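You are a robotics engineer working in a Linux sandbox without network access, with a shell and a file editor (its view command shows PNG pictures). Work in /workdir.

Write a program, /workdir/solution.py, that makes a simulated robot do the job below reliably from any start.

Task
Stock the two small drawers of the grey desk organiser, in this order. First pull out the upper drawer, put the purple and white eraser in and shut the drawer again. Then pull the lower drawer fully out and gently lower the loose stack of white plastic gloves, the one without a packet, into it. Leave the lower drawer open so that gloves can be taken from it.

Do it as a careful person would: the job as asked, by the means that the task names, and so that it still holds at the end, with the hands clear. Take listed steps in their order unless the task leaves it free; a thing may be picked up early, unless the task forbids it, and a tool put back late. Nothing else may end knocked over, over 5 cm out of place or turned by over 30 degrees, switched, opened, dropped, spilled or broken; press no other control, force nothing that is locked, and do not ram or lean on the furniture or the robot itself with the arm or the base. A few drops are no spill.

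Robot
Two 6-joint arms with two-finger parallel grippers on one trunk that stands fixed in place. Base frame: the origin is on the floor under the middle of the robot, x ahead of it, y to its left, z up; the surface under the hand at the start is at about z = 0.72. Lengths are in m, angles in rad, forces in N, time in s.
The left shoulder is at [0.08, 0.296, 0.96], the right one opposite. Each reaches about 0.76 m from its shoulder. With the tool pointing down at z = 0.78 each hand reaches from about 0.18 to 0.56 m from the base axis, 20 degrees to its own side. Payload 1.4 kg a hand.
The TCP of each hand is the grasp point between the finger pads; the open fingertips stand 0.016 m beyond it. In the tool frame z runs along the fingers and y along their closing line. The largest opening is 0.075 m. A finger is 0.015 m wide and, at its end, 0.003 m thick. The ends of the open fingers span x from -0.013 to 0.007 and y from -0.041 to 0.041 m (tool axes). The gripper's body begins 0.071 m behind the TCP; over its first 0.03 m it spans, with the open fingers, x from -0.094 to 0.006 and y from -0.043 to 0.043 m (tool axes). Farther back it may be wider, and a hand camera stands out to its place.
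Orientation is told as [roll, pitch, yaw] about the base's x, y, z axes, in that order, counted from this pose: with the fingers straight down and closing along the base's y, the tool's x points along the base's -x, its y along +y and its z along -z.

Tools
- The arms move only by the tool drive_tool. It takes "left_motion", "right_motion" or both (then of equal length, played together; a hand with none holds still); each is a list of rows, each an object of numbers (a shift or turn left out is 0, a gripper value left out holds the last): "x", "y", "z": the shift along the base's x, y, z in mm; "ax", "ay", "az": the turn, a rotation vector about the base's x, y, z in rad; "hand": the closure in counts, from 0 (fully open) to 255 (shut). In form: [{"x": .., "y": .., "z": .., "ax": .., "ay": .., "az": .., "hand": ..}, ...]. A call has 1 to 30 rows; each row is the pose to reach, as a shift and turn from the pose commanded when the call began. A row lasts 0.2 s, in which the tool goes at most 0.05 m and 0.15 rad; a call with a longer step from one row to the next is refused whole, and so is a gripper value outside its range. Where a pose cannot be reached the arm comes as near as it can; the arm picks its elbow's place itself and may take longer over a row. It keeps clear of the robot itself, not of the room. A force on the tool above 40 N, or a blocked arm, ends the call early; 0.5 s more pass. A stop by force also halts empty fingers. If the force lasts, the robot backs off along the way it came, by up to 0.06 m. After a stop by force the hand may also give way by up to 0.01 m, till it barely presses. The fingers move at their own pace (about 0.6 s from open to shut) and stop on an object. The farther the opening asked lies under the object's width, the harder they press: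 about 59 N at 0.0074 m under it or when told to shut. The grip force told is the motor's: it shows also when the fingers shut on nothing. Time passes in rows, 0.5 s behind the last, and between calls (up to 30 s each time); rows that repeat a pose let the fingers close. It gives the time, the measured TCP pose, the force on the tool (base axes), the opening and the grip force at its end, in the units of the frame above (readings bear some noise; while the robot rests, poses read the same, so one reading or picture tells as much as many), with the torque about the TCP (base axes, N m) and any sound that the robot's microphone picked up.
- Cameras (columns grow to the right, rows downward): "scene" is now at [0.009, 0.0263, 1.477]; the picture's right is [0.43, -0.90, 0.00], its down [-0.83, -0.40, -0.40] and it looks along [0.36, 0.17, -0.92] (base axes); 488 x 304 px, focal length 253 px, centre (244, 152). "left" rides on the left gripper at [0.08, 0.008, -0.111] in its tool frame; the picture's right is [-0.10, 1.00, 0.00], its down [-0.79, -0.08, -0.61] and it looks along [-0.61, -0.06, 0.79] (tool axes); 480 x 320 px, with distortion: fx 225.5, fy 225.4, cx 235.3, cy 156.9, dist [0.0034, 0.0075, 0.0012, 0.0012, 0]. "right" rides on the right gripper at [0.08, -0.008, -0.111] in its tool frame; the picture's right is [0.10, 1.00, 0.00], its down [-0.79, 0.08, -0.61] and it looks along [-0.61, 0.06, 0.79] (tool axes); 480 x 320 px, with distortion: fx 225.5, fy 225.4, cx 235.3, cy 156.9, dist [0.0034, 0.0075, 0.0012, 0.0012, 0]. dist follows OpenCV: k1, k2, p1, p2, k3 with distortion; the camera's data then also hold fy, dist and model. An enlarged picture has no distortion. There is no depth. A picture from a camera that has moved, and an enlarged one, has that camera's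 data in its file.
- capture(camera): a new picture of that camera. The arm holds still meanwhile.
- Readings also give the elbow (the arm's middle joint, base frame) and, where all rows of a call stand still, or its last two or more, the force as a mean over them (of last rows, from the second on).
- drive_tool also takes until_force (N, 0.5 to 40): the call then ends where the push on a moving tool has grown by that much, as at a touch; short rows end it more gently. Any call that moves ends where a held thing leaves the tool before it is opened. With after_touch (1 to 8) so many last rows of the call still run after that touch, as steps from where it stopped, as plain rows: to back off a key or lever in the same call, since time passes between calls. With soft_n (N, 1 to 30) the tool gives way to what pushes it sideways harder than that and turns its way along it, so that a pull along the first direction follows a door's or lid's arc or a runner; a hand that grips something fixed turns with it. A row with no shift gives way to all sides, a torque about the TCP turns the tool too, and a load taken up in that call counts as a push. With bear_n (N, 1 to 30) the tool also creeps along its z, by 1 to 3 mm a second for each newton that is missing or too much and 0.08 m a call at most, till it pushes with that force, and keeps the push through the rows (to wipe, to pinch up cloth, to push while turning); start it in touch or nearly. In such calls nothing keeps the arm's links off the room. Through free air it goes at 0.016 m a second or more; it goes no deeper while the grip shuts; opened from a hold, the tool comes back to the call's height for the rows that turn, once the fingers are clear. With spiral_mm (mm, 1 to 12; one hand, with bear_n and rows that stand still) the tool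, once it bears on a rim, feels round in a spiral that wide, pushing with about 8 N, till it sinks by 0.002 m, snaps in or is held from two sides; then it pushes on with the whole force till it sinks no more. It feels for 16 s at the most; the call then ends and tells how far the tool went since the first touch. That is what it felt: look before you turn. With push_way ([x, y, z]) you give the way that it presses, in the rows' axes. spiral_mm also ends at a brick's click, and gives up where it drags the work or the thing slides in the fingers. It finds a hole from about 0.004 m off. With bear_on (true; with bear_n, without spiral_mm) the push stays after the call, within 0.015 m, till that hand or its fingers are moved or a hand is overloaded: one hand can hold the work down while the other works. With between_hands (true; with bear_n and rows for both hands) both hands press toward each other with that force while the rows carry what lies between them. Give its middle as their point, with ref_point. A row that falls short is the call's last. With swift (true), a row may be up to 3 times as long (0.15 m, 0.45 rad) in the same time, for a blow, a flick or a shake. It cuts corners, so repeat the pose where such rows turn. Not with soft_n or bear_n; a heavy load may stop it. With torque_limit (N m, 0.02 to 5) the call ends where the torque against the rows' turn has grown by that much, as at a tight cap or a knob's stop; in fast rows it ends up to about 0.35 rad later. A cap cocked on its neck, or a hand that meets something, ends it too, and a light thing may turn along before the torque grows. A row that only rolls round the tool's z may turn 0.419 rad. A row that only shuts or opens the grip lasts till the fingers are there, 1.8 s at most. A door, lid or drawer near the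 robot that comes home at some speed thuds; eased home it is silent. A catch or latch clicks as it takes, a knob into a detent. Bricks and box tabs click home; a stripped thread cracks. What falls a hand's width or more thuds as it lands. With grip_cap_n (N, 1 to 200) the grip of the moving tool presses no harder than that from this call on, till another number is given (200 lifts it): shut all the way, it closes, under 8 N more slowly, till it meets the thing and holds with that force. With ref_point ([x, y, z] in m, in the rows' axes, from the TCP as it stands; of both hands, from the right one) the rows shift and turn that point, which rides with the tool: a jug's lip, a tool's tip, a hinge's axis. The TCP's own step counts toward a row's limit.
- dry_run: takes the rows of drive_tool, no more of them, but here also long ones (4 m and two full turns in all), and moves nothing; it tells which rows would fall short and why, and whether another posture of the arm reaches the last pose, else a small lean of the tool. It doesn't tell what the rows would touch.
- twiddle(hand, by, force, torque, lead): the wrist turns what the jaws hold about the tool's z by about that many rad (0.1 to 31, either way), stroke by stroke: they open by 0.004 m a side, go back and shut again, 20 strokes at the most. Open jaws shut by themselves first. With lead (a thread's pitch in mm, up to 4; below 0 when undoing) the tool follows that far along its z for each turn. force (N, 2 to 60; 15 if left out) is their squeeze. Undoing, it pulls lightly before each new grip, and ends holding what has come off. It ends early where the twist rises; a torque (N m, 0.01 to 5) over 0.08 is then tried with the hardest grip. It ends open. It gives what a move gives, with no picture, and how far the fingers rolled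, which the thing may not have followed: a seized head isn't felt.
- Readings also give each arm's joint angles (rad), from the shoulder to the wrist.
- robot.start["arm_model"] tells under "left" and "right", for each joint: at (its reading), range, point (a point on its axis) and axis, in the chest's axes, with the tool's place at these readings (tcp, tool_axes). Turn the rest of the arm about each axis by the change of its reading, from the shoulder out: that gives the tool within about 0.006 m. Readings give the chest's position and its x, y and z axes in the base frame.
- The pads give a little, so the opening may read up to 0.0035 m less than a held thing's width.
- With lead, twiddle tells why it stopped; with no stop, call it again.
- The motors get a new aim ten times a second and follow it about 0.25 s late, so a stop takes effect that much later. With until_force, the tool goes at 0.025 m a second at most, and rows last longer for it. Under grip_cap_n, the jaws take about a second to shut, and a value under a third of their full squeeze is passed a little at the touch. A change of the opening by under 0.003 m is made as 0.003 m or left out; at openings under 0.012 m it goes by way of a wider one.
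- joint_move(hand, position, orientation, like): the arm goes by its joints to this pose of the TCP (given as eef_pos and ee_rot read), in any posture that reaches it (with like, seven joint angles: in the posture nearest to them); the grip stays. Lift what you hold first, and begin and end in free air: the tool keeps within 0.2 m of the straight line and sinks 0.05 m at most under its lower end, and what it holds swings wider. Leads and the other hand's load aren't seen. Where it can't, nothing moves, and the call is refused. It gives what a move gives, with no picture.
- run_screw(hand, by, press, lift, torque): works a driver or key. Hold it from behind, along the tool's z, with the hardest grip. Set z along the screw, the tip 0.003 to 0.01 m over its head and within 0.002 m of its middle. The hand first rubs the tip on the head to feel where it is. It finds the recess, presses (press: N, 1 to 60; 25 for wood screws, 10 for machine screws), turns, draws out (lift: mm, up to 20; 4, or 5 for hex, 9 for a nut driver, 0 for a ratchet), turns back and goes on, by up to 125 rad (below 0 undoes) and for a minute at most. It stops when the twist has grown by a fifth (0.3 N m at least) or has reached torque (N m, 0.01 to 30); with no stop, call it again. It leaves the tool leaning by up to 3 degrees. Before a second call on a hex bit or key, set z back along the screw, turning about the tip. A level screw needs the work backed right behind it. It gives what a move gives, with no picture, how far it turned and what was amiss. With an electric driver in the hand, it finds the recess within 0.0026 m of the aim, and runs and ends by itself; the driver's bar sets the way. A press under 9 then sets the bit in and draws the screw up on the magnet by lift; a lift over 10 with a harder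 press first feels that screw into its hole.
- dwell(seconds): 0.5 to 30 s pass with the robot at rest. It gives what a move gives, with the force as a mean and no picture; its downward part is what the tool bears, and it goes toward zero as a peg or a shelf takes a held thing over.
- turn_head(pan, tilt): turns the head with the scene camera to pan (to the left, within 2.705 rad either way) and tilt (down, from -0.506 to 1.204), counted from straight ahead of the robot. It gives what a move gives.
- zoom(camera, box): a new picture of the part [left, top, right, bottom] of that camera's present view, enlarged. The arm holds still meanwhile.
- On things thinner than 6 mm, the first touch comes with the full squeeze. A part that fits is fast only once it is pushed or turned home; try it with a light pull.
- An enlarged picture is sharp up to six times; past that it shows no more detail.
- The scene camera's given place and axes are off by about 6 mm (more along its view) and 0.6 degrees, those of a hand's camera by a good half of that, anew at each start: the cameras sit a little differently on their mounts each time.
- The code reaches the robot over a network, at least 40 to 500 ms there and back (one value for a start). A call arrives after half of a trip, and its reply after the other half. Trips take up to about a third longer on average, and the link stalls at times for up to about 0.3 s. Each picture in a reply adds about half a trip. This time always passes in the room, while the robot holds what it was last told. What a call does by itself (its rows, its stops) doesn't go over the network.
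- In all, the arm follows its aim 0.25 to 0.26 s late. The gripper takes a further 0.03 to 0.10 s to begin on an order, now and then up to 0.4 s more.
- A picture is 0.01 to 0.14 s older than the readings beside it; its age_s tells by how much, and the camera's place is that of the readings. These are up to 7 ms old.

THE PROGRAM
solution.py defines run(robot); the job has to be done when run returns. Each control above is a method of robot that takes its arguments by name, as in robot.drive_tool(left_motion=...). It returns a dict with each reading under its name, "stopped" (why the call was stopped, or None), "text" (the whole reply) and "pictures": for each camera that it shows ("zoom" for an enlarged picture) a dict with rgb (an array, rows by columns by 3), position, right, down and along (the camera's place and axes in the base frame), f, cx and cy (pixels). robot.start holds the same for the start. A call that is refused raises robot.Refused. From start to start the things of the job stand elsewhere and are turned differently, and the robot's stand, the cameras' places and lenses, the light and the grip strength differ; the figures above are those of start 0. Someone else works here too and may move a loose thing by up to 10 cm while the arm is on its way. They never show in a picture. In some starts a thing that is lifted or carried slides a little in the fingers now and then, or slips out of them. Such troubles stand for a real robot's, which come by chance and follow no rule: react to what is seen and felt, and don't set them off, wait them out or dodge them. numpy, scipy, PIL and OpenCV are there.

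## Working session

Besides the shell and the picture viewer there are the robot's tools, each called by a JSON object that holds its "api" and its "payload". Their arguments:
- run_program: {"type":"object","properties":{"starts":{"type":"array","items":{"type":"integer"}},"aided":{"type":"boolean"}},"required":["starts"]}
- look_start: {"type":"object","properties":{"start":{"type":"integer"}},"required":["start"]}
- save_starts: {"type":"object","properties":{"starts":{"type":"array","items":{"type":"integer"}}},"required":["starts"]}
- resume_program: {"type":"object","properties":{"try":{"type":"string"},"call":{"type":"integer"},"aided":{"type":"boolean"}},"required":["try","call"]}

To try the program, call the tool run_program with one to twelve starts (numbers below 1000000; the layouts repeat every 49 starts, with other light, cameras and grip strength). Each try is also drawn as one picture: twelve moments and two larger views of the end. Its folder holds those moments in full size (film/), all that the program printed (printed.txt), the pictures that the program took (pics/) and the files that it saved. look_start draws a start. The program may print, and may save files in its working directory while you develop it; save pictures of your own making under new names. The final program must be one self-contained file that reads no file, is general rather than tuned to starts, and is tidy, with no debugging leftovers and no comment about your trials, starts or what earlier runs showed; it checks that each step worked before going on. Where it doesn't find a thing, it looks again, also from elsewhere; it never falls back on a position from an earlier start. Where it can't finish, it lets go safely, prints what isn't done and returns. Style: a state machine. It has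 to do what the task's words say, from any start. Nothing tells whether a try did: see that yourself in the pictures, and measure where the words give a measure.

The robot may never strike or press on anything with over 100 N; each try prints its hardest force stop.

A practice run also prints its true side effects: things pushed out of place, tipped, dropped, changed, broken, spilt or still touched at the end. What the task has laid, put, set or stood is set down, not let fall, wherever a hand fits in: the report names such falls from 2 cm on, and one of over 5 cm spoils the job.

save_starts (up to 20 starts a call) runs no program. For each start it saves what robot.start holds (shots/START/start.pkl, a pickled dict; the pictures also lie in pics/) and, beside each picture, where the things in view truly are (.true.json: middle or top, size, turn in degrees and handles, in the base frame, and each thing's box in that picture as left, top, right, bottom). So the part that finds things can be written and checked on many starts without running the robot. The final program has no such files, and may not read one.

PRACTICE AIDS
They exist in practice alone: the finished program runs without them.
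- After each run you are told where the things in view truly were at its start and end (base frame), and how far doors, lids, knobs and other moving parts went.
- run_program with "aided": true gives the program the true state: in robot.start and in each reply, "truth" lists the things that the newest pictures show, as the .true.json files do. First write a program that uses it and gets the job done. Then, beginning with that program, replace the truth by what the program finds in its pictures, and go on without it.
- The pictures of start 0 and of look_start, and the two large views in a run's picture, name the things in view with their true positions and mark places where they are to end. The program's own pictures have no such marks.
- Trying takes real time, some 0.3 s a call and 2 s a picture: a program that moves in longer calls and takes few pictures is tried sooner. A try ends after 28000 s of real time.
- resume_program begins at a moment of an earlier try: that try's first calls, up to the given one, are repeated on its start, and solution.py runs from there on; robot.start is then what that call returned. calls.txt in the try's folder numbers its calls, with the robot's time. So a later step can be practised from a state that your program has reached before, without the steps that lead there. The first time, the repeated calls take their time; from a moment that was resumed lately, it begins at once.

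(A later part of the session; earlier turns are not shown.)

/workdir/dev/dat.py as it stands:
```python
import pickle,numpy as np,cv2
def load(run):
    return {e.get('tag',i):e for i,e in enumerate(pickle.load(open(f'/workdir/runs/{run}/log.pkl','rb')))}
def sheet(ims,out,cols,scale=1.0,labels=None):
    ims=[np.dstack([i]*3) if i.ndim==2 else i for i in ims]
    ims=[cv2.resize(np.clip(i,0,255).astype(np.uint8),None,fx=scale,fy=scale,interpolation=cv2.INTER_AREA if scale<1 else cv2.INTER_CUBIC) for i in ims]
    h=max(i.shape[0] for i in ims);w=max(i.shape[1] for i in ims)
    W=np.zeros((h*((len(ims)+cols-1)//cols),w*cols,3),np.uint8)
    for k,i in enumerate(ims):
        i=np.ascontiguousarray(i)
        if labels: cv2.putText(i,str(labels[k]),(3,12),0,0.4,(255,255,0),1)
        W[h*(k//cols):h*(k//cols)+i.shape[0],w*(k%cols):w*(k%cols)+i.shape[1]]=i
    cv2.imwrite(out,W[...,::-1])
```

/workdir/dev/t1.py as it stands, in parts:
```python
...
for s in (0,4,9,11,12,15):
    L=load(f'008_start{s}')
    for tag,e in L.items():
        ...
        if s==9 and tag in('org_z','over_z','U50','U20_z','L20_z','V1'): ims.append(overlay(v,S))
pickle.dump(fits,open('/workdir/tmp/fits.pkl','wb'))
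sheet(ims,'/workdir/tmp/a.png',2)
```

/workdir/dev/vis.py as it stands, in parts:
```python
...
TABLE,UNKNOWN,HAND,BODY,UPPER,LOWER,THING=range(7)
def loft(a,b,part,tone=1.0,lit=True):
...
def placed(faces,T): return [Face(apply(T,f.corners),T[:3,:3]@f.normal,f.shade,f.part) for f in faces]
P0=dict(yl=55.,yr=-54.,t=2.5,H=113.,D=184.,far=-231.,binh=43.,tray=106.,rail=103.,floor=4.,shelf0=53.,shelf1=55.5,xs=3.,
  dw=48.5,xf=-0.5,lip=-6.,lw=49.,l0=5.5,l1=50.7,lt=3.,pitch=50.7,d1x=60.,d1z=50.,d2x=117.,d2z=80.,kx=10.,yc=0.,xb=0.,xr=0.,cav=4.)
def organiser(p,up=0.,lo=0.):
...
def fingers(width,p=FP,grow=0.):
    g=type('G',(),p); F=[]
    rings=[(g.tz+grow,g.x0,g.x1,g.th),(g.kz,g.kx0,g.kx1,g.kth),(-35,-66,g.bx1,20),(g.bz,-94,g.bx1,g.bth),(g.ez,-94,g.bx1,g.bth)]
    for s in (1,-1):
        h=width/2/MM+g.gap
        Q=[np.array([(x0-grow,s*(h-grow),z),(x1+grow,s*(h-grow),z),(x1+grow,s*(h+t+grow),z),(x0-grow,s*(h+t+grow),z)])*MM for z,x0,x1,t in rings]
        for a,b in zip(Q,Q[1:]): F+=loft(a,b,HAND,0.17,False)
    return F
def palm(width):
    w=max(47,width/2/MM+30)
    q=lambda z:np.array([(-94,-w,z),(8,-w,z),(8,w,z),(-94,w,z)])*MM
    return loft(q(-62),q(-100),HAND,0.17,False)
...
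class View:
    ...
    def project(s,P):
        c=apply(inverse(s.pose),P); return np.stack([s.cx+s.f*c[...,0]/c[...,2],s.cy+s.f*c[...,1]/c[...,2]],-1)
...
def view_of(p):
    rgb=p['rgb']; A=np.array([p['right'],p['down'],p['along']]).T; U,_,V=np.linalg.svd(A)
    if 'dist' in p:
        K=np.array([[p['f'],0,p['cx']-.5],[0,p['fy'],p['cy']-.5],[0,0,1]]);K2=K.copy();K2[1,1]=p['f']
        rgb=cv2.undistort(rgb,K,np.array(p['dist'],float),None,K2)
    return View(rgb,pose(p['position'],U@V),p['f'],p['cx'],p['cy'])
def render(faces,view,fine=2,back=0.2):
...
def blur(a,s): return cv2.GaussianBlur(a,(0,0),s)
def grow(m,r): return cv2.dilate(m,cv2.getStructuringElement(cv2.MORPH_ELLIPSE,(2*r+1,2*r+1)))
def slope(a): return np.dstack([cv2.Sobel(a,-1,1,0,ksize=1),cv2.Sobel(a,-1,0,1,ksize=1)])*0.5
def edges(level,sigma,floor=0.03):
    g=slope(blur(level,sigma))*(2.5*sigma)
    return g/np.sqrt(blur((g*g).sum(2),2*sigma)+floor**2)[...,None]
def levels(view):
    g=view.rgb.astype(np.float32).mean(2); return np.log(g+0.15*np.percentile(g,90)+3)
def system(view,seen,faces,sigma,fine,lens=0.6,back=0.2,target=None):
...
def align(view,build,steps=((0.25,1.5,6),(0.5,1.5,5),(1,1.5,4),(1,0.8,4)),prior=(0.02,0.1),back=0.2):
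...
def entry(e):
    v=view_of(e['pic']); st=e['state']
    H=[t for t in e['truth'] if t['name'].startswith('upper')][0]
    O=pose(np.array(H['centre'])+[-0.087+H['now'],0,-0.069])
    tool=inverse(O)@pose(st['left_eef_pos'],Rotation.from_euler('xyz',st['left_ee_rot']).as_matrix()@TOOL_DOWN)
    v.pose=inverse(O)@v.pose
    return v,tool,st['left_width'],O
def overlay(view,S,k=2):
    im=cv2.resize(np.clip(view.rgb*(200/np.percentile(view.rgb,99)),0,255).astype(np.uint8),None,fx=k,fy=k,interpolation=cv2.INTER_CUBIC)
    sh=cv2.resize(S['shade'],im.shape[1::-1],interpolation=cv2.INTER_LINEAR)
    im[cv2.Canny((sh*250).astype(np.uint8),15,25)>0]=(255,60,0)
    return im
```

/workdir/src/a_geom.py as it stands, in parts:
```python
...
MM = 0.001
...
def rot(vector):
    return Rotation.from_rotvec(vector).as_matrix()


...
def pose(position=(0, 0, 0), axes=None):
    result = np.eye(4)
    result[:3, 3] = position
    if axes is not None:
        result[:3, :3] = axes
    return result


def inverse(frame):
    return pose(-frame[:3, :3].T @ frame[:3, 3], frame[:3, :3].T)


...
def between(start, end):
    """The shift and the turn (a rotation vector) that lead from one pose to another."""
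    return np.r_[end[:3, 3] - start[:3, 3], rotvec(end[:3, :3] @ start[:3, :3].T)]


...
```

View /workdir/tmp/a.png

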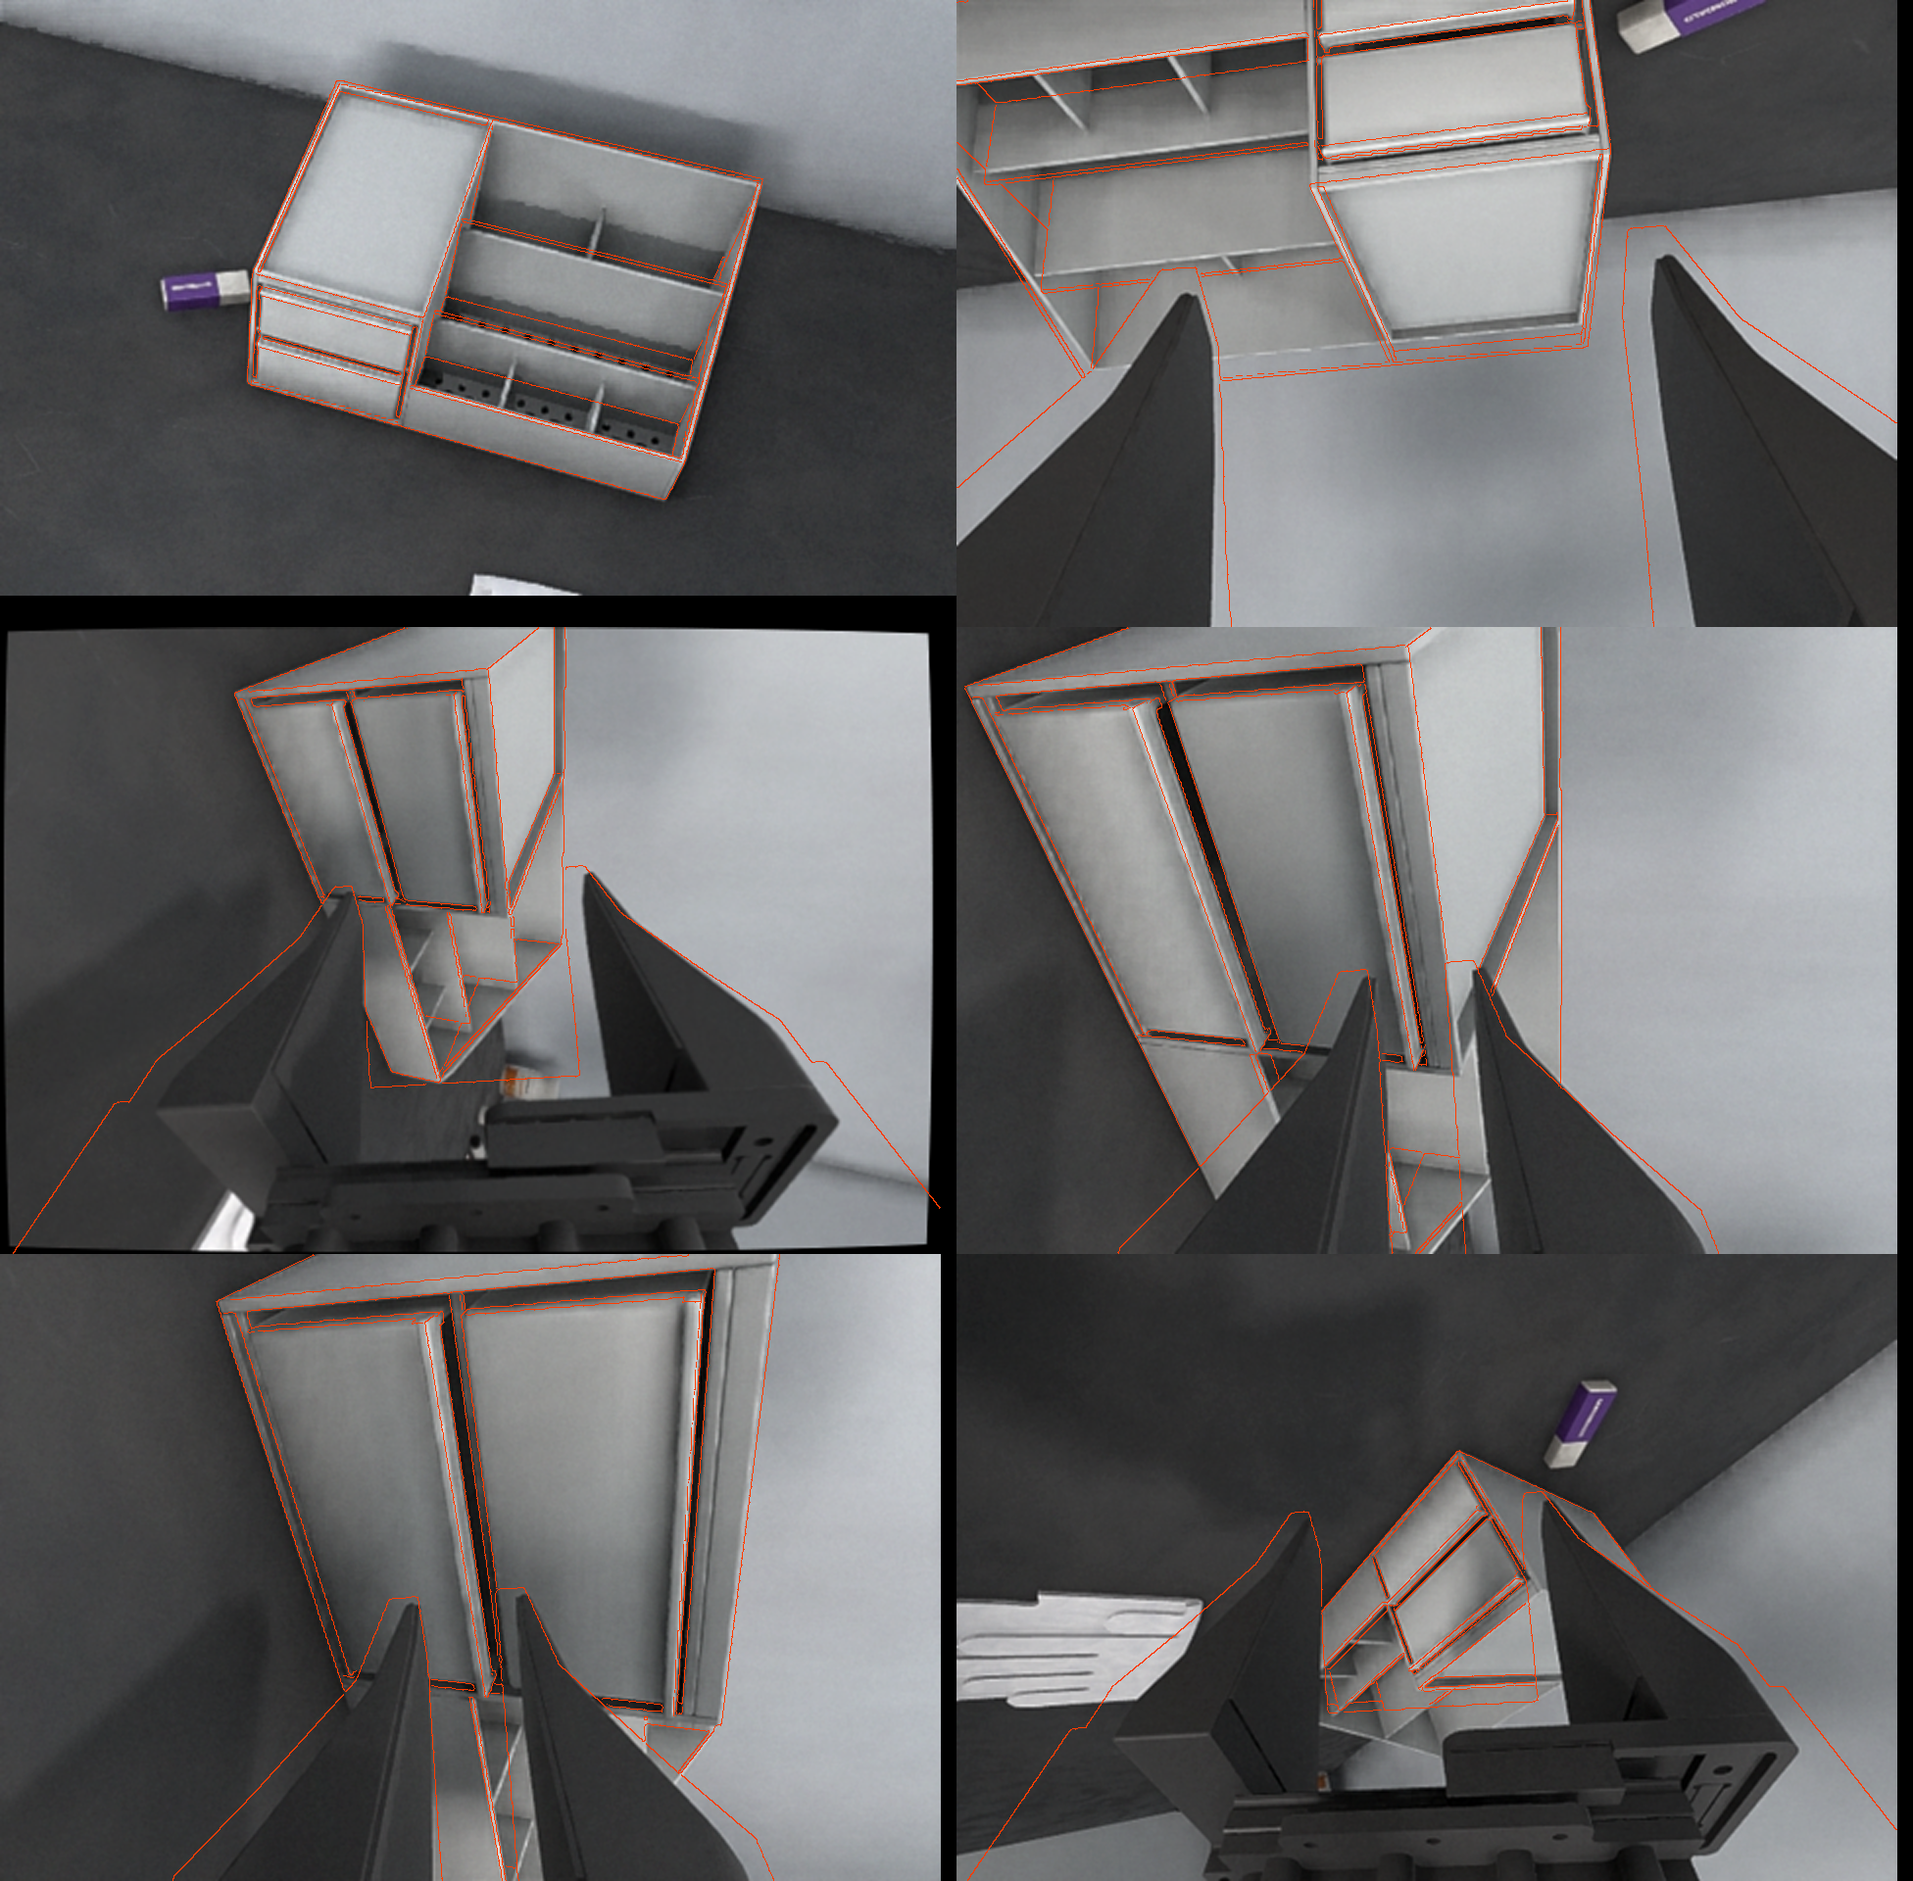

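```bash
cd /workdir/dev; cat > cal1.py <<'E'
from vis import *
import json
fits=pickle.load(open('/workdir/tmp/fits.pkl','rb'))
P=dict(P0); P.update(d1z=48,d2z=76)
views=[]
for s in (0,4,9,11,12,15):
    L=load(f'008_start{s}')
    for tag,e in L.items():
        if tag not in ('org_z','U20_z','L20_z','V1','V4','U50_z','V0','over'): continue
        if (s+len(tag))%2 and tag in('V1','V4','V0','over'): continue
        v,tool,w,O=entry(e); hand=tag[:3] not in ('sur','org')
        eye=inverse(tool)@v.pose
        g=placed(fingers(w,grow=3.5)+palm(w),inverse(eye)) if hand else []
        v.pose=fits[s,tag]; views.append((s,tag,v,g))
print(len(views))
names=[n for n in P if n not in('yl','far','cav','kx')]
for it,sigma in enumerate([1.5,1.5,1.2,0.9,0.9,0.8,0.8,0.8]):
    A=np.zeros((len(names),)*2);B=np.zeros(len(names));sc={}
    org=organiser(P); orgs=[[organiser({**P,n:P[n]+d}) for d in (0.3,-0.3)] for n in names]
    for s,tag,v,g in views:
        build=lambda T:org+placed(g,T)
        v.pose,S,_=align(v,build,((1,sigma,3),))
        S=system(v,edges(levels(v),sigma),build(v.pose),sigma,2)
        sc.setdefault(tag,[]).append(S['score'])
        i,j=S['ij']; gg=placed(g,v.pose)
        dr=lambda o:edges(np.log(render(o+gg,v,2)[0]+0.12),np.hypot(sigma,.6))[i,j]
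        base=S['drawn'][i,j]
        Jp=np.stack([(dr(o[it%2])-base)/(0.3 if it%2==0 else -0.3) for o in orgs],-1).reshape(-1,len(names))
        J=S['J'].reshape(-1,6);w=np.repeat(S['w'],2);r=S['res'].ravel()
        Hpp=(J.T*w)@J;Hpq=(J.T*w)@Jp
        K=np.linalg.solve(Hpp,Hpq)
        A+=(Jp.T*w)@Jp-Hpq.T@K; B+=(Jp.T*w)@r-K.T@((J.T*w)@r)
    x=np.linalg.solve(A+np.eye(len(names))*30,B)*1.5
    for n,d in zip(names,x): P[n]=round(P[n]+float(np.clip(d,-2,2)),2)
    print(it,{k:round(float(np.mean(v)),2) for k,v in sc.items()},flush=True); print(P,flush=True)
    json.dump(P,open('/workdir/tmp/P.json','w'))
    if time.process_time()>500: break
E
timeout 570 python3 cal1.py
```

```text
36
0 {'org_z': 0.57, 'over': 0.65, 'U50_z': 0.74, 'U20_z': 0.81, 'L20_z': 0.76, 'V0': 0.79, 'V1': 0.82, 'V4': 0.84}
{'yl': 55.0, 'yr': -54.21, 't': 2.56, 'H': 112.63, 'D': 184.02, 'far': -231.0, 'binh': 43.33, 'tray': 105.81, 'rail': 103.66, 'floor': 5.07, 'shelf0': 53.96, 'shelf1': 56.09, 'xs': 3.0, 'dw': 48.4, 'xf': -0.39, 'lip': -7.36, 'lw': 48.74, 'l0': 5.81, 'l1': 50.46, 'lt': 2.43, 'pitch': 51.08, 'd1x': 60.09, 'd1z': 48.94, 'd2x': 117.28, 'd2z': 76.43, 'kx': 10.0, 'yc': 0.16, 'xb': 0.61, 'xr': 0.17, 'cav': 4.0}
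1 {'org_z': 0.58, 'over': 0.66, 'U50_z': 0.8, 'U20_z': 0.84, 'L20_z': 0.77, 'V0': 0.8, 'V1': 0.83, 'V4': 0.84}
{'yl': 55.0, 'yr': -54.6, 't': 2.7, 'H': 112.32, 'D': 184.12, 'far': -231.0, 'binh': 43.29, 'tray': 105.48, 'rail': 103.41, 'floor': 5.25, 'shelf0': 53.36, 'shelf1': 55.78, 'xs': 2.53, 'dw': 48.36, 'xf': -0.47, 'lip': -7.23, 'lw': 48.93, 'l0': 6.0, 'l1': 50.48, 'lt': 1.62, 'pitch': 50.69, 'd1x': 59.94, 'd1z': 49.23, 'd2x': 117.61, 'd2z': 76.28, 'kx': 10.0, 'yc': -0.1, 'xb': 0.65, 'xr': 0.2, 'cav': 4.0}
2 {'org_z': 0.56, 'over': 0.67, 'U50_z': 0.8, 'U20_z': 0.83, 'L20_z': 0.73, 'V0': 0.78, 'V1': 0.83, 'V4': 0.84}
{'yl': 55.0, 'yr': -54.53, 't': 2.76, 'H': 112.4, 'D': 184.15, 'far': -231.0, 'binh': 43.53, 'tray': 105.73, 'rail': 103.53, 'floor': 5.52, 'shelf0': 53.6, 'shelf1': 55.79, 'xs': 3.11, 'dw': 48.33, 'xf': -0.56, 'lip': -7.18, 'lw': 48.89, 'l0': 6.16, 'l1': 50.64, 'lt': 1.6, 'pitch': 50.69, 'd1x': 60.51, 'd1z': 49.57, 'd2x': 117.72, 'd2z': 76.62, 'kx': 10.0, 'yc': 0.08, 'xb': 0.74, 'xr': 0.3, 'cav': 4.0}
3 {'org_z': 0.54, 'over': 0.65, 'U50_z': 0.79, 'U20_z': 0.81, 'L20_z': 0.69, 'V0': 0.76, 'V1': 0.8, 'V4': 0.83}
{'yl': 55.0, 'yr': -54.68, 't': 2.76, 'H': 112.19, 'D': 183.95, 'far': -231.0, 'binh': 43.41, 'tray': 105.66, 'rail': 103.22, 'floor': 5.5, 'shelf0': 53.29, 'shelf1': 55.65, 'xs': 3.15, 'dw': 48.28, 'xf': -0.7, 'lip': -7.16, 'lw': 48.95, 'l0': 6.0, 'l1': 50.5, 'lt': 1.39, 'pitch': 50.67, 'd1x': 60.81, 'd1z': 49.41, 'd2x': 117.23, 'd2z': 76.94, 'kx': 10.0, 'yc': -0.04, 'xb': 0.63, 'xr': 0.33, 'cav': 4.0}
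4 {'org_z': 0.54, 'over': 0.65, 'U50_z': 0.79, 'U20_z': 0.81, 'L20_z': 0.69, 'V0': 0.76, 'V1': 0.8, 'V4': 0.83}
{'yl': 55.0, 'yr': -54.56, 't': 2.81, 'H': 112.34, 'D': 184.06, 'far': -231.0, 'binh': 43.55, 'tray': 105.81, 'rail': 103.37, 'floor': 5.54, 'shelf0': 53.28, 'shelf1': 55.83, 'xs': 3.47, 'dw': 48.3, 'xf': -0.73, 'lip': -7.13, 'lw': 48.85, 'l0': 6.19, 'l1': 50.73, 'lt': 1.49, 'pitch': 50.67, 'd1x': 61.2, 'd1z': 49.46, 'd2x': 117.12, 'd2z': 77.23, 'kx': 10.0, 'yc': 0.12, 'xb': 0.77, 'xr': 0.41, 'cav': 4.0}
5 {'org_z': 0.54, 'over': 0.64, 'U50_z': 0.79, 'U20_z': 0.81, 'L20_z': 0.68, 'V0': 0.76, 'V1': 0.8, 'V4': 0.84}
{'yl': 55.0, 'yr': -54.65, 't': 2.78, 'H': 112.18, 'D': 183.86, 'far': -231.0, 'binh': 43.46, 'tray': 105.69, 'rail': 103.19, 'floor': 5.41, 'shelf0': 53.16, 'shelf1': 55.77, 'xs': 3.46, 'dw': 48.24, 'xf': -0.8, 'lip': -7.15, 'lw': 48.9, 'l0': 6.01, 'l1': 50.55, 'lt': 1.33, 'pitch': 50.68, 'd1x': 61.23, 'd1z': 49.3, 'd2x': 116.68, 'd2z': 77.41, 'kx': 10.0, 'yc': 0.01, 'xb': 0.68, 'xr': 0.34, 'cav': 4.0}
6 {'org_z': 0.54, 'over': 0.64, 'U50_z': 0.8, 'U20_z': 0.81, 'L20_z': 0.68, 'V0': 0.76, 'V1': 0.8, 'V4': 0.84}
{'yl': 55.0, 'yr': -54.55, 't': 2.83, 'H': 112.36, 'D': 183.96, 'far': -231.0, 'binh': 43.56, 'tray': 105.86, 'rail': 103.36, 'floor': 5.49, 'shelf0': 53.19, 'shelf1': 55.79, 'xs': 3.66, 'dw': 48.26, 'xf': -0.81, 'lip': -7.13, 'lw': 48.85, 'l0': 6.2, 'l1': 50.78, 'lt': 1.43, 'pitch': 50.68, 'd1x': 61.51, 'd1z': 49.37, 'd2x': 116.61, 'd2z': 77.68, 'kx': 10.0, 'yc': 0.16, 'xb': 0.8, 'xr': 0.43, 'cav': 4.0}
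7 {'org_z': 0.54, 'over': 0.63, 'U50_z': 0.79, 'U20_z': 0.81, 'L20_z': 0.68, 'V0': 0.76, 'V1': 0.8, 'V4': 0.84}
{'yl': 55.0, 'yr': -54.64, 't': 2.79, 'H': 112.21, 'D': 183.81, 'far': -231.0, 'binh': 43.47, 'tray': 105.73, 'rail': 103.21, 'floor': 5.25, 'shelf0': 53.12, 'shelf1': 55.79, 'xs': 3.58, 'dw': 48.21, 'xf': -0.86, 'lip': -7.16, 'lw': 48.87, 'l0': 6.03, 'l1': 50.58, 'lt': 1.29, 'pitch': 50.7, 'd1x': 61.57, 'd1z': 49.17, 'd2x': 116.32, 'd2z': 77.82, 'kx': 10.0, 'yc': 0.04, 'xb': 0.69, 'xr': 0.35, 'cav': 4.0}
```

```bash
cd /workdir/dev; cat > cal2.py <<'E'
from vis import *
import json
P=dict(x0=-9.,x1=5.,th=3.,kz=-10.,kx0=-35.,kx1=5.,kth=7.,mx1=5.,mth=19.,mx0=-66.,gap=0.,kg=0.,mg=0.)
def fing(width,p):
    g=type('G',(),p); F=[]
    rings=[(16,g.x0,g.x1,0,g.th),(g.kz,g.kx0,g.kx1,g.kg,g.kth),(-35,g.mx0,g.mx1,g.mg,g.mth),(-50,-94,g.mx1,g.mg,28)]
    for s in (1,-1):
        h=width/2/MM+g.gap
        Q=[np.array([(x0,s*(h+i),z),(x1,s*(h+i),z),(x1,s*(h+t),z),(x0,s*(h+t),z)])*MM for z,x0,x1,i,t in rings]
        for a,b in zip(Q,Q[1:]): F+=loft(a,b,HAND,0.1,False)
    return F
UP=pose((0,0,10),np.eye(3))
def draw(F,v,sigma):
    sh,near,part=render(placed(F,UP),replace(v,pose=UP@v.pose),2); return edges(np.log(sh+0.02),np.hypot(sigma,.6)),near,sh
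views=[];eyes={}
for s in (0,4,9,11,12,15):
    L=load(f'008_start{s}')
    for tag in ('over_z','U20_z','L20_z','over','U50_z'):
        v,tool,w,O=entry(L[tag]); v.pose=inverse(tool)@v.pose; eyes[s]=np.zeros(6)
        views.append((s,tag,v,w,v.pose.copy()))
    print(s,v.pose[:3,3]*1000,v.pose[:3,2],w,L['over']['pic']['f'],L['over']['pic']['dist'])
names=[n for n in P if n not in ('kx0','mx0')]+['kx0']
for it,sigma in enumerate([8,8,6,6,4,4,3,3,2,2,1.5,1.5,1.2,1.2,1,1,1,1]):
    S=sorted(eyes); use=names if sigma<=3 else []; n=len(use)+6*len(S)
    A=np.zeros((n,n));B=np.zeros(n);sc=[];ims=[]
    for s,tag,v,w,T0 in views:
        v.pose=T0@pose(eyes[s][:3],rot(eyes[s][3:])); sg=max(0.8,sigma*v.f/450)
        seen=edges(levels(v),sg); d,near,sh=draw(fing(w,P),v,sg)
        lim=v.project(np.array([[0,0,-0.032]]))[0,1]
        power=(d*d).sum(2); ok=blur(power,sg)>0.15; ok[int(lim):]=False; ok[-6:]=False
        agree=blur((d*seen).sum(2),2*sg)/np.sqrt((blur(power,2*sg)+.02)*(blur((seen*seen).sum(2),2*sg)+.02))
        i,j=np.nonzero(ok); z=grow(np.where(near>2,near,0),int(2*sg+1))[i,j]
        a=(j+.5-v.cx)/v.f;b=(i+.5-v.cy)/v.f;o=0*a
        flow=v.f*np.stack([np.stack([-z,o,a*z,a*b,-1-a*a,b],1),np.stack([o,-z,b*z,1+b*b,-a*b,-a],1)],1)
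        G=np.stack([slope(np.ascontiguousarray(((d+seen)/2)[...,k]))[i,j] for k in (0,1)],1)
        J=np.zeros((len(i)*2,n)); k=len(use)+6*S.index(s); J[:,k:k+6]=-(G@flow).reshape(-1,6)*MM
        h=0.25*(-1)**it
        for c,nm in enumerate(use): J[:,c]=((draw(fing(w,{**P,nm:P[nm]+h}),v,sg)[0]-d)[i,j]/h).ravel()
        wt=np.repeat(np.clip(agree[i,j],0,1)**2,2)/(4*sg**2); A+=(J.T*wt)@J; B+=(J.T*wt)@(seen-d)[i,j].ravel(); sc.append(agree[i,j].mean())
        if s in(9,15) and tag in('over_z','U20_z'): ims.append(overlay(v,dict(shade=sh*3)))
    W=np.r_[np.zeros(len(use)),np.tile([1/9.]*3+[1/36.]*3,len(S))]; cur=np.r_[np.zeros(len(use)),np.concatenate([eyes[s] for s in S])/MM]
    x=np.linalg.solve(A+np.diag(W)+np.eye(n)*0.05,B-W*cur)
    for nm,d in zip(use,x): P[nm]=round(P[nm]+float(np.clip(d,-1.5,1.5)),2)
    for k,s in enumerate(S): eyes[s]=eyes[s]+x[len(use)+6*k:][:6]*MM
    if it%3==2: print(it,np.mean(sc).round(2),P,flush=True)
for s in S: print(s,eyes[s]/MM)
sheet(ims,'/workdir/tmp/a.png',2,0.9)
E
timeout 570 python3 cal2.py
```

```text
0 [  80.26    8.47 -110.82] [-0.61 -0.06  0.79] 0.075 225.5 [0.   0.01 0.   0.   0.  ]
4 [  80.04    7.96 -111.37] [-0.61 -0.06  0.79] 0.075 225.5 [0.   0.01 0.   0.   0.  ]
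9 [  80.92    8.52 -110.93] [-0.61 -0.06  0.79] 0.0749 225.5 [0.   0.01 0.   0.   0.  ]
11 [  81.05    7.07 -109.98] [-0.61 -0.06  0.79] 0.0751 225.5 [0.   0.01 0.   0.   0.  ]
12 [  80.15    8.13 -111.4 ] [-0.61 -0.06  0.79] 0.0749 225.5 [0.   0.01 0.   0.   0.  ]
15 [  79.69    8.63 -111.42] [-0.61 -0.06  0.79] 0.075 225.5 [0.   0.01 0.   0.   0.  ]
2 0.76 {'x0': -9.0, 'x1': 5.0, 'th': 3.0, 'kz': -10.0, 'kx0': -35.0, 'kx1': 5.0, 'kth': 7.0, 'mx1': 5.0, 'mth': 19.0, 'mx0': -66.0, 'gap': 0.0, 'kg': 0.0, 'mg': 0.0}
5 0.76 {'x0': -9.0, 'x1': 5.0, 'th': 3.0, 'kz': -10.0, 'kx0': -35.0, 'kx1': 5.0, 'kth': 7.0, 'mx1': 5.0, 'mth': 19.0, 'mx0': -66.0, 'gap': 0.0, 'kg': 0.0, 'mg': 0.0}
8 0.7 {'x0': -9.25, 'x1': 5.46, 'th': 2.3, 'kz': -10.01, 'kx0': -34.24, 'kx1': 5.06, 'kth': 7.48, 'mx1': 3.9, 'mth': 19.4, 'mx0': -66.0, 'gap': 0.32, 'kg': 0.58, 'mg': 0.94}
11 0.66 {'x0': -9.14, 'x1': 5.44, 'th': 2.34, 'kz': -10.0, 'kx0': -34.25, 'kx1': 5.06, 'kth': 7.53, 'mx1': 4.02, 'mth': 19.2, 'mx0': -66.0, 'gap': 0.14, 'kg': 0.78, 'mg': 0.84}
14 0.61 {'x0': -9.18, 'x1': 5.57, 'th': 2.34, 'kz': -9.92, 'kx0': -33.96, 'kx1': 5.1, 'kth': 7.52, 'mx1': 4.22, 'mth': 19.03, 'mx0': -66.0, 'gap': 0.17, 'kg': 0.86, 'mg': 1.01}
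17 0.61 {'x0': -8.89, 'x1': 5.46, 'th': 2.43, 'kz': -9.96, 'kx0': -33.84, 'kx1': 5.1, 'kth': 7.54, 'mx1': 4.27, 'mth': 18.99, 'mx0': -66.0, 'gap': 0.03, 'kg': 0.92, 'mg': 0.88}
0 [ -2.7   -4.12   2.35  -5.09  15.93 -11.64]
4 [ -1.56  -4.35   1.47 -15.39  22.73 -12.19]
9 [-1.87 -4.11  3.26 -6.15 -1.63 -7.48]
11 [ -2.3   -1.23   3.1  -12.97   7.03 -10.43]
12 [ 3.54 -1.73  4.63 -6.33 -3.32 -0.11]
15 [ -1.33  -2.06  11.99   0.56   7.99 -17.36]
```

View /workdir/tmp/a.png

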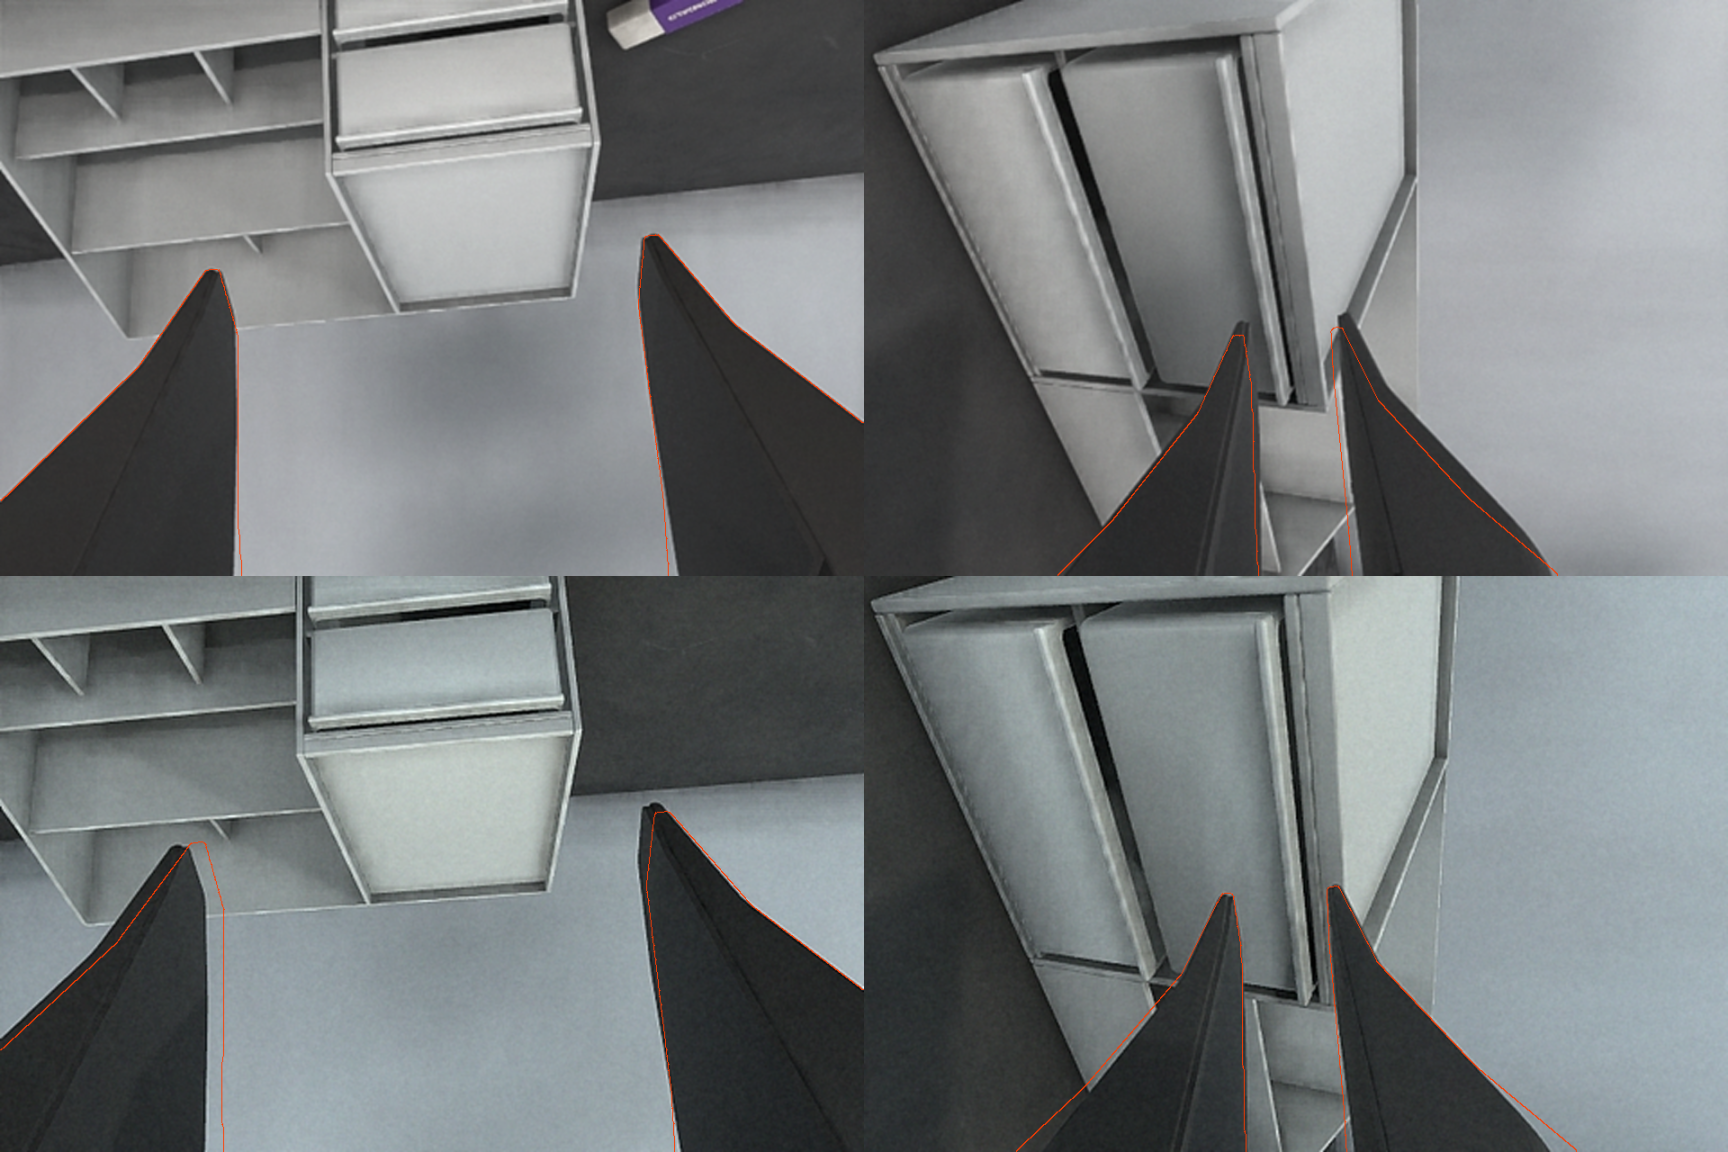

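```bash
cd /workdir/dev; python3 - <<'E'
s=open('cal2.py').read()
s=s.replace("v,tool,w,O=entry(L[tag]); v.pose=inverse(tool)@v.pose;","v,tool,w,O=entry(L[tag]); d=between(E0,inverse(tool)@v.pose); print(s,tag,d[:3]/MM,d[3:]/DEG); v.pose=E0;")
s=s.replace("    L=load(f'008_start{s}')\n","    L=load(f'008_start{s}'); st=pickle.load(open(f'/workdir/runs/008_start{s}/start.pkl','rb')); E0=inverse(pose(st['left_eef_pos'],Rotation.from_euler('xyz',st['left_ee_rot']).as_matrix()@TOOL_DOWN))@view_of(st['pictures']['left']).pose\n")
s=s.replace("[8,8,6,6,4,4,3,3,2,2,1.5,1.5,1.2,1.2,1,1,1,1]","[10,10,8,8,6,6,6,4,4,4,3,3,3,2,2,2,1.5,1.5,1.2,1.2,1,1,1,1]").replace("[1/9.]*3+[1/36.]*3","[1/16.,1/16.,1/64.]+[1/9.]*3")
open('cal2.py','w').write(s)
E
timeout 570 python3 cal2.py | tail -28
```

```text
11 U50_z [ 1.16 -1.34  1.47] [0.19 0.14 0.16]
11 [  79.89    8.4  -111.44] [-0.61 -0.06  0.79] 0.0751 225.5 [0.   0.01 0.   0.   0.  ]
12 over_z [-0.18 -0.41 -0.3 ] [ 0.09 -0.03 -0.05]
12 U20_z [-0.44  0.19 -0.06] [ 0.18 -0.01  0.05]
12 L20_z [-0.96  0.17 -0.01] [ 0.15 -0.02  0.04]
12 over [-0.18 -0.41 -0.3 ] [ 0.09 -0.03 -0.04]
12 U50_z [-0.78  0.04 -0.02] [ 0.2   0.03 -0.01]
12 [  80.93    8.1  -111.38] [-0.61 -0.06  0.79] 0.0749 225.5 [0.   0.01 0.   0.   0.  ]
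15 over_z [ 0.01 -0.86 -0.25] [ 0.08 -0.01  0.09]
15 U20_z [-0.81  1.25  0.25] [-0.04 -0.06  0.05]
15 L20_z [-0.92  0.65 -0.2 ] [-0.11 -0.02 -0.13]
15 over [-0.26 -0.46  0.06] [0.05 0.   0.05]
15 U50_z [-1.01  1.25 -0.  ] [-0.07 -0.06  0.02]
15 [  80.7     7.38 -111.41] [-0.61 -0.06  0.79] 0.075 225.5 [0.   0.01 0.   0.   0.  ]
2 0.8 {'x0': -9.0, 'x1': 5.0, 'th': 3.0, 'kz': -10.0, 'kx0': -35.0, 'kx1': 5.0, 'kth': 7.0, 'mx1': 5.0, 'mth': 19.0, 'mx0': -66.0, 'gap': 0.0, 'kg': 0.0, 'mg': 0.0}
5 0.82 {'x0': -9.0, 'x1': 5.0, 'th': 3.0, 'kz': -10.0, 'kx0': -35.0, 'kx1': 5.0, 'kth': 7.0, 'mx1': 5.0, 'mth': 19.0, 'mx0': -66.0, 'gap': 0.0, 'kg': 0.0, 'mg': 0.0}
8 0.82 {'x0': -9.0, 'x1': 5.0, 'th': 3.0, 'kz': -10.0, 'kx0': -35.0, 'kx1': 5.0, 'kth': 7.0, 'mx1': 5.0, 'mth': 19.0, 'mx0': -66.0, 'gap': 0.0, 'kg': 0.0, 'mg': 0.0}
11 0.85 {'x0': -9.31, 'x1': 5.82, 'th': 2.27, 'kz': -10.18, 'kx0': -34.28, 'kx1': 5.24, 'kth': 7.58, 'mx1': 4.23, 'mth': 18.88, 'mx0': -66.0, 'gap': -0.01, 'kg': 0.96, 'mg': 0.61}
14 0.85 {'x0': -8.38, 'x1': 5.77, 'th': 2.45, 'kz': -10.29, 'kx0': -34.54, 'kx1': 5.25, 'kth': 7.65, 'mx1': 4.14, 'mth': 18.92, 'mx0': -66.0, 'gap': -0.04, 'kg': 1.2, 'mg': 0.79}
17 0.85 {'x0': -7.84, 'x1': 5.54, 'th': 2.59, 'kz': -10.38, 'kx0': -34.59, 'kx1': 5.11, 'kth': 7.67, 'mx1': 3.97, 'mth': 18.91, 'mx0': -66.0, 'gap': -0.13, 'kg': 1.16, 'mg': 0.76}
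20 0.84 {'x0': -7.42, 'x1': 5.51, 'th': 2.63, 'kz': -10.33, 'kx0': -34.44, 'kx1': 4.98, 'kth': 7.71, 'mx1': 4.06, 'mth': 18.72, 'mx0': -66.0, 'gap': -0.12, 'kg': 1.14, 'mg': 0.84}
23 0.84 {'x0': -7.18, 'x1': 5.38, 'th': 2.68, 'kz': -10.43, 'kx0': -34.38, 'kx1': 4.86, 'kth': 7.75, 'mx1': 3.98, 'mth': 18.64, 'mx0': -66.0, 'gap': -0.18, 'kg': 1.09, 'mg': 0.85}
0 [ 0.9  -1.87  1.67  9.8  -1.24 -3.15]
4 [ 2.43 -0.19  1.92  7.96  4.33 -1.23]
9 [-2.33 -1.25  4.27  6.09 -7.26 -5.79]
11 [-0.16  0.41  4.7   1.86 -7.49 -4.9 ]
12 [ 3.9   0.57  4.67  4.61 -7.93  0.58]
15 [ 1.69 -1.44 14.91  3.07 -5.98  4.71]
```

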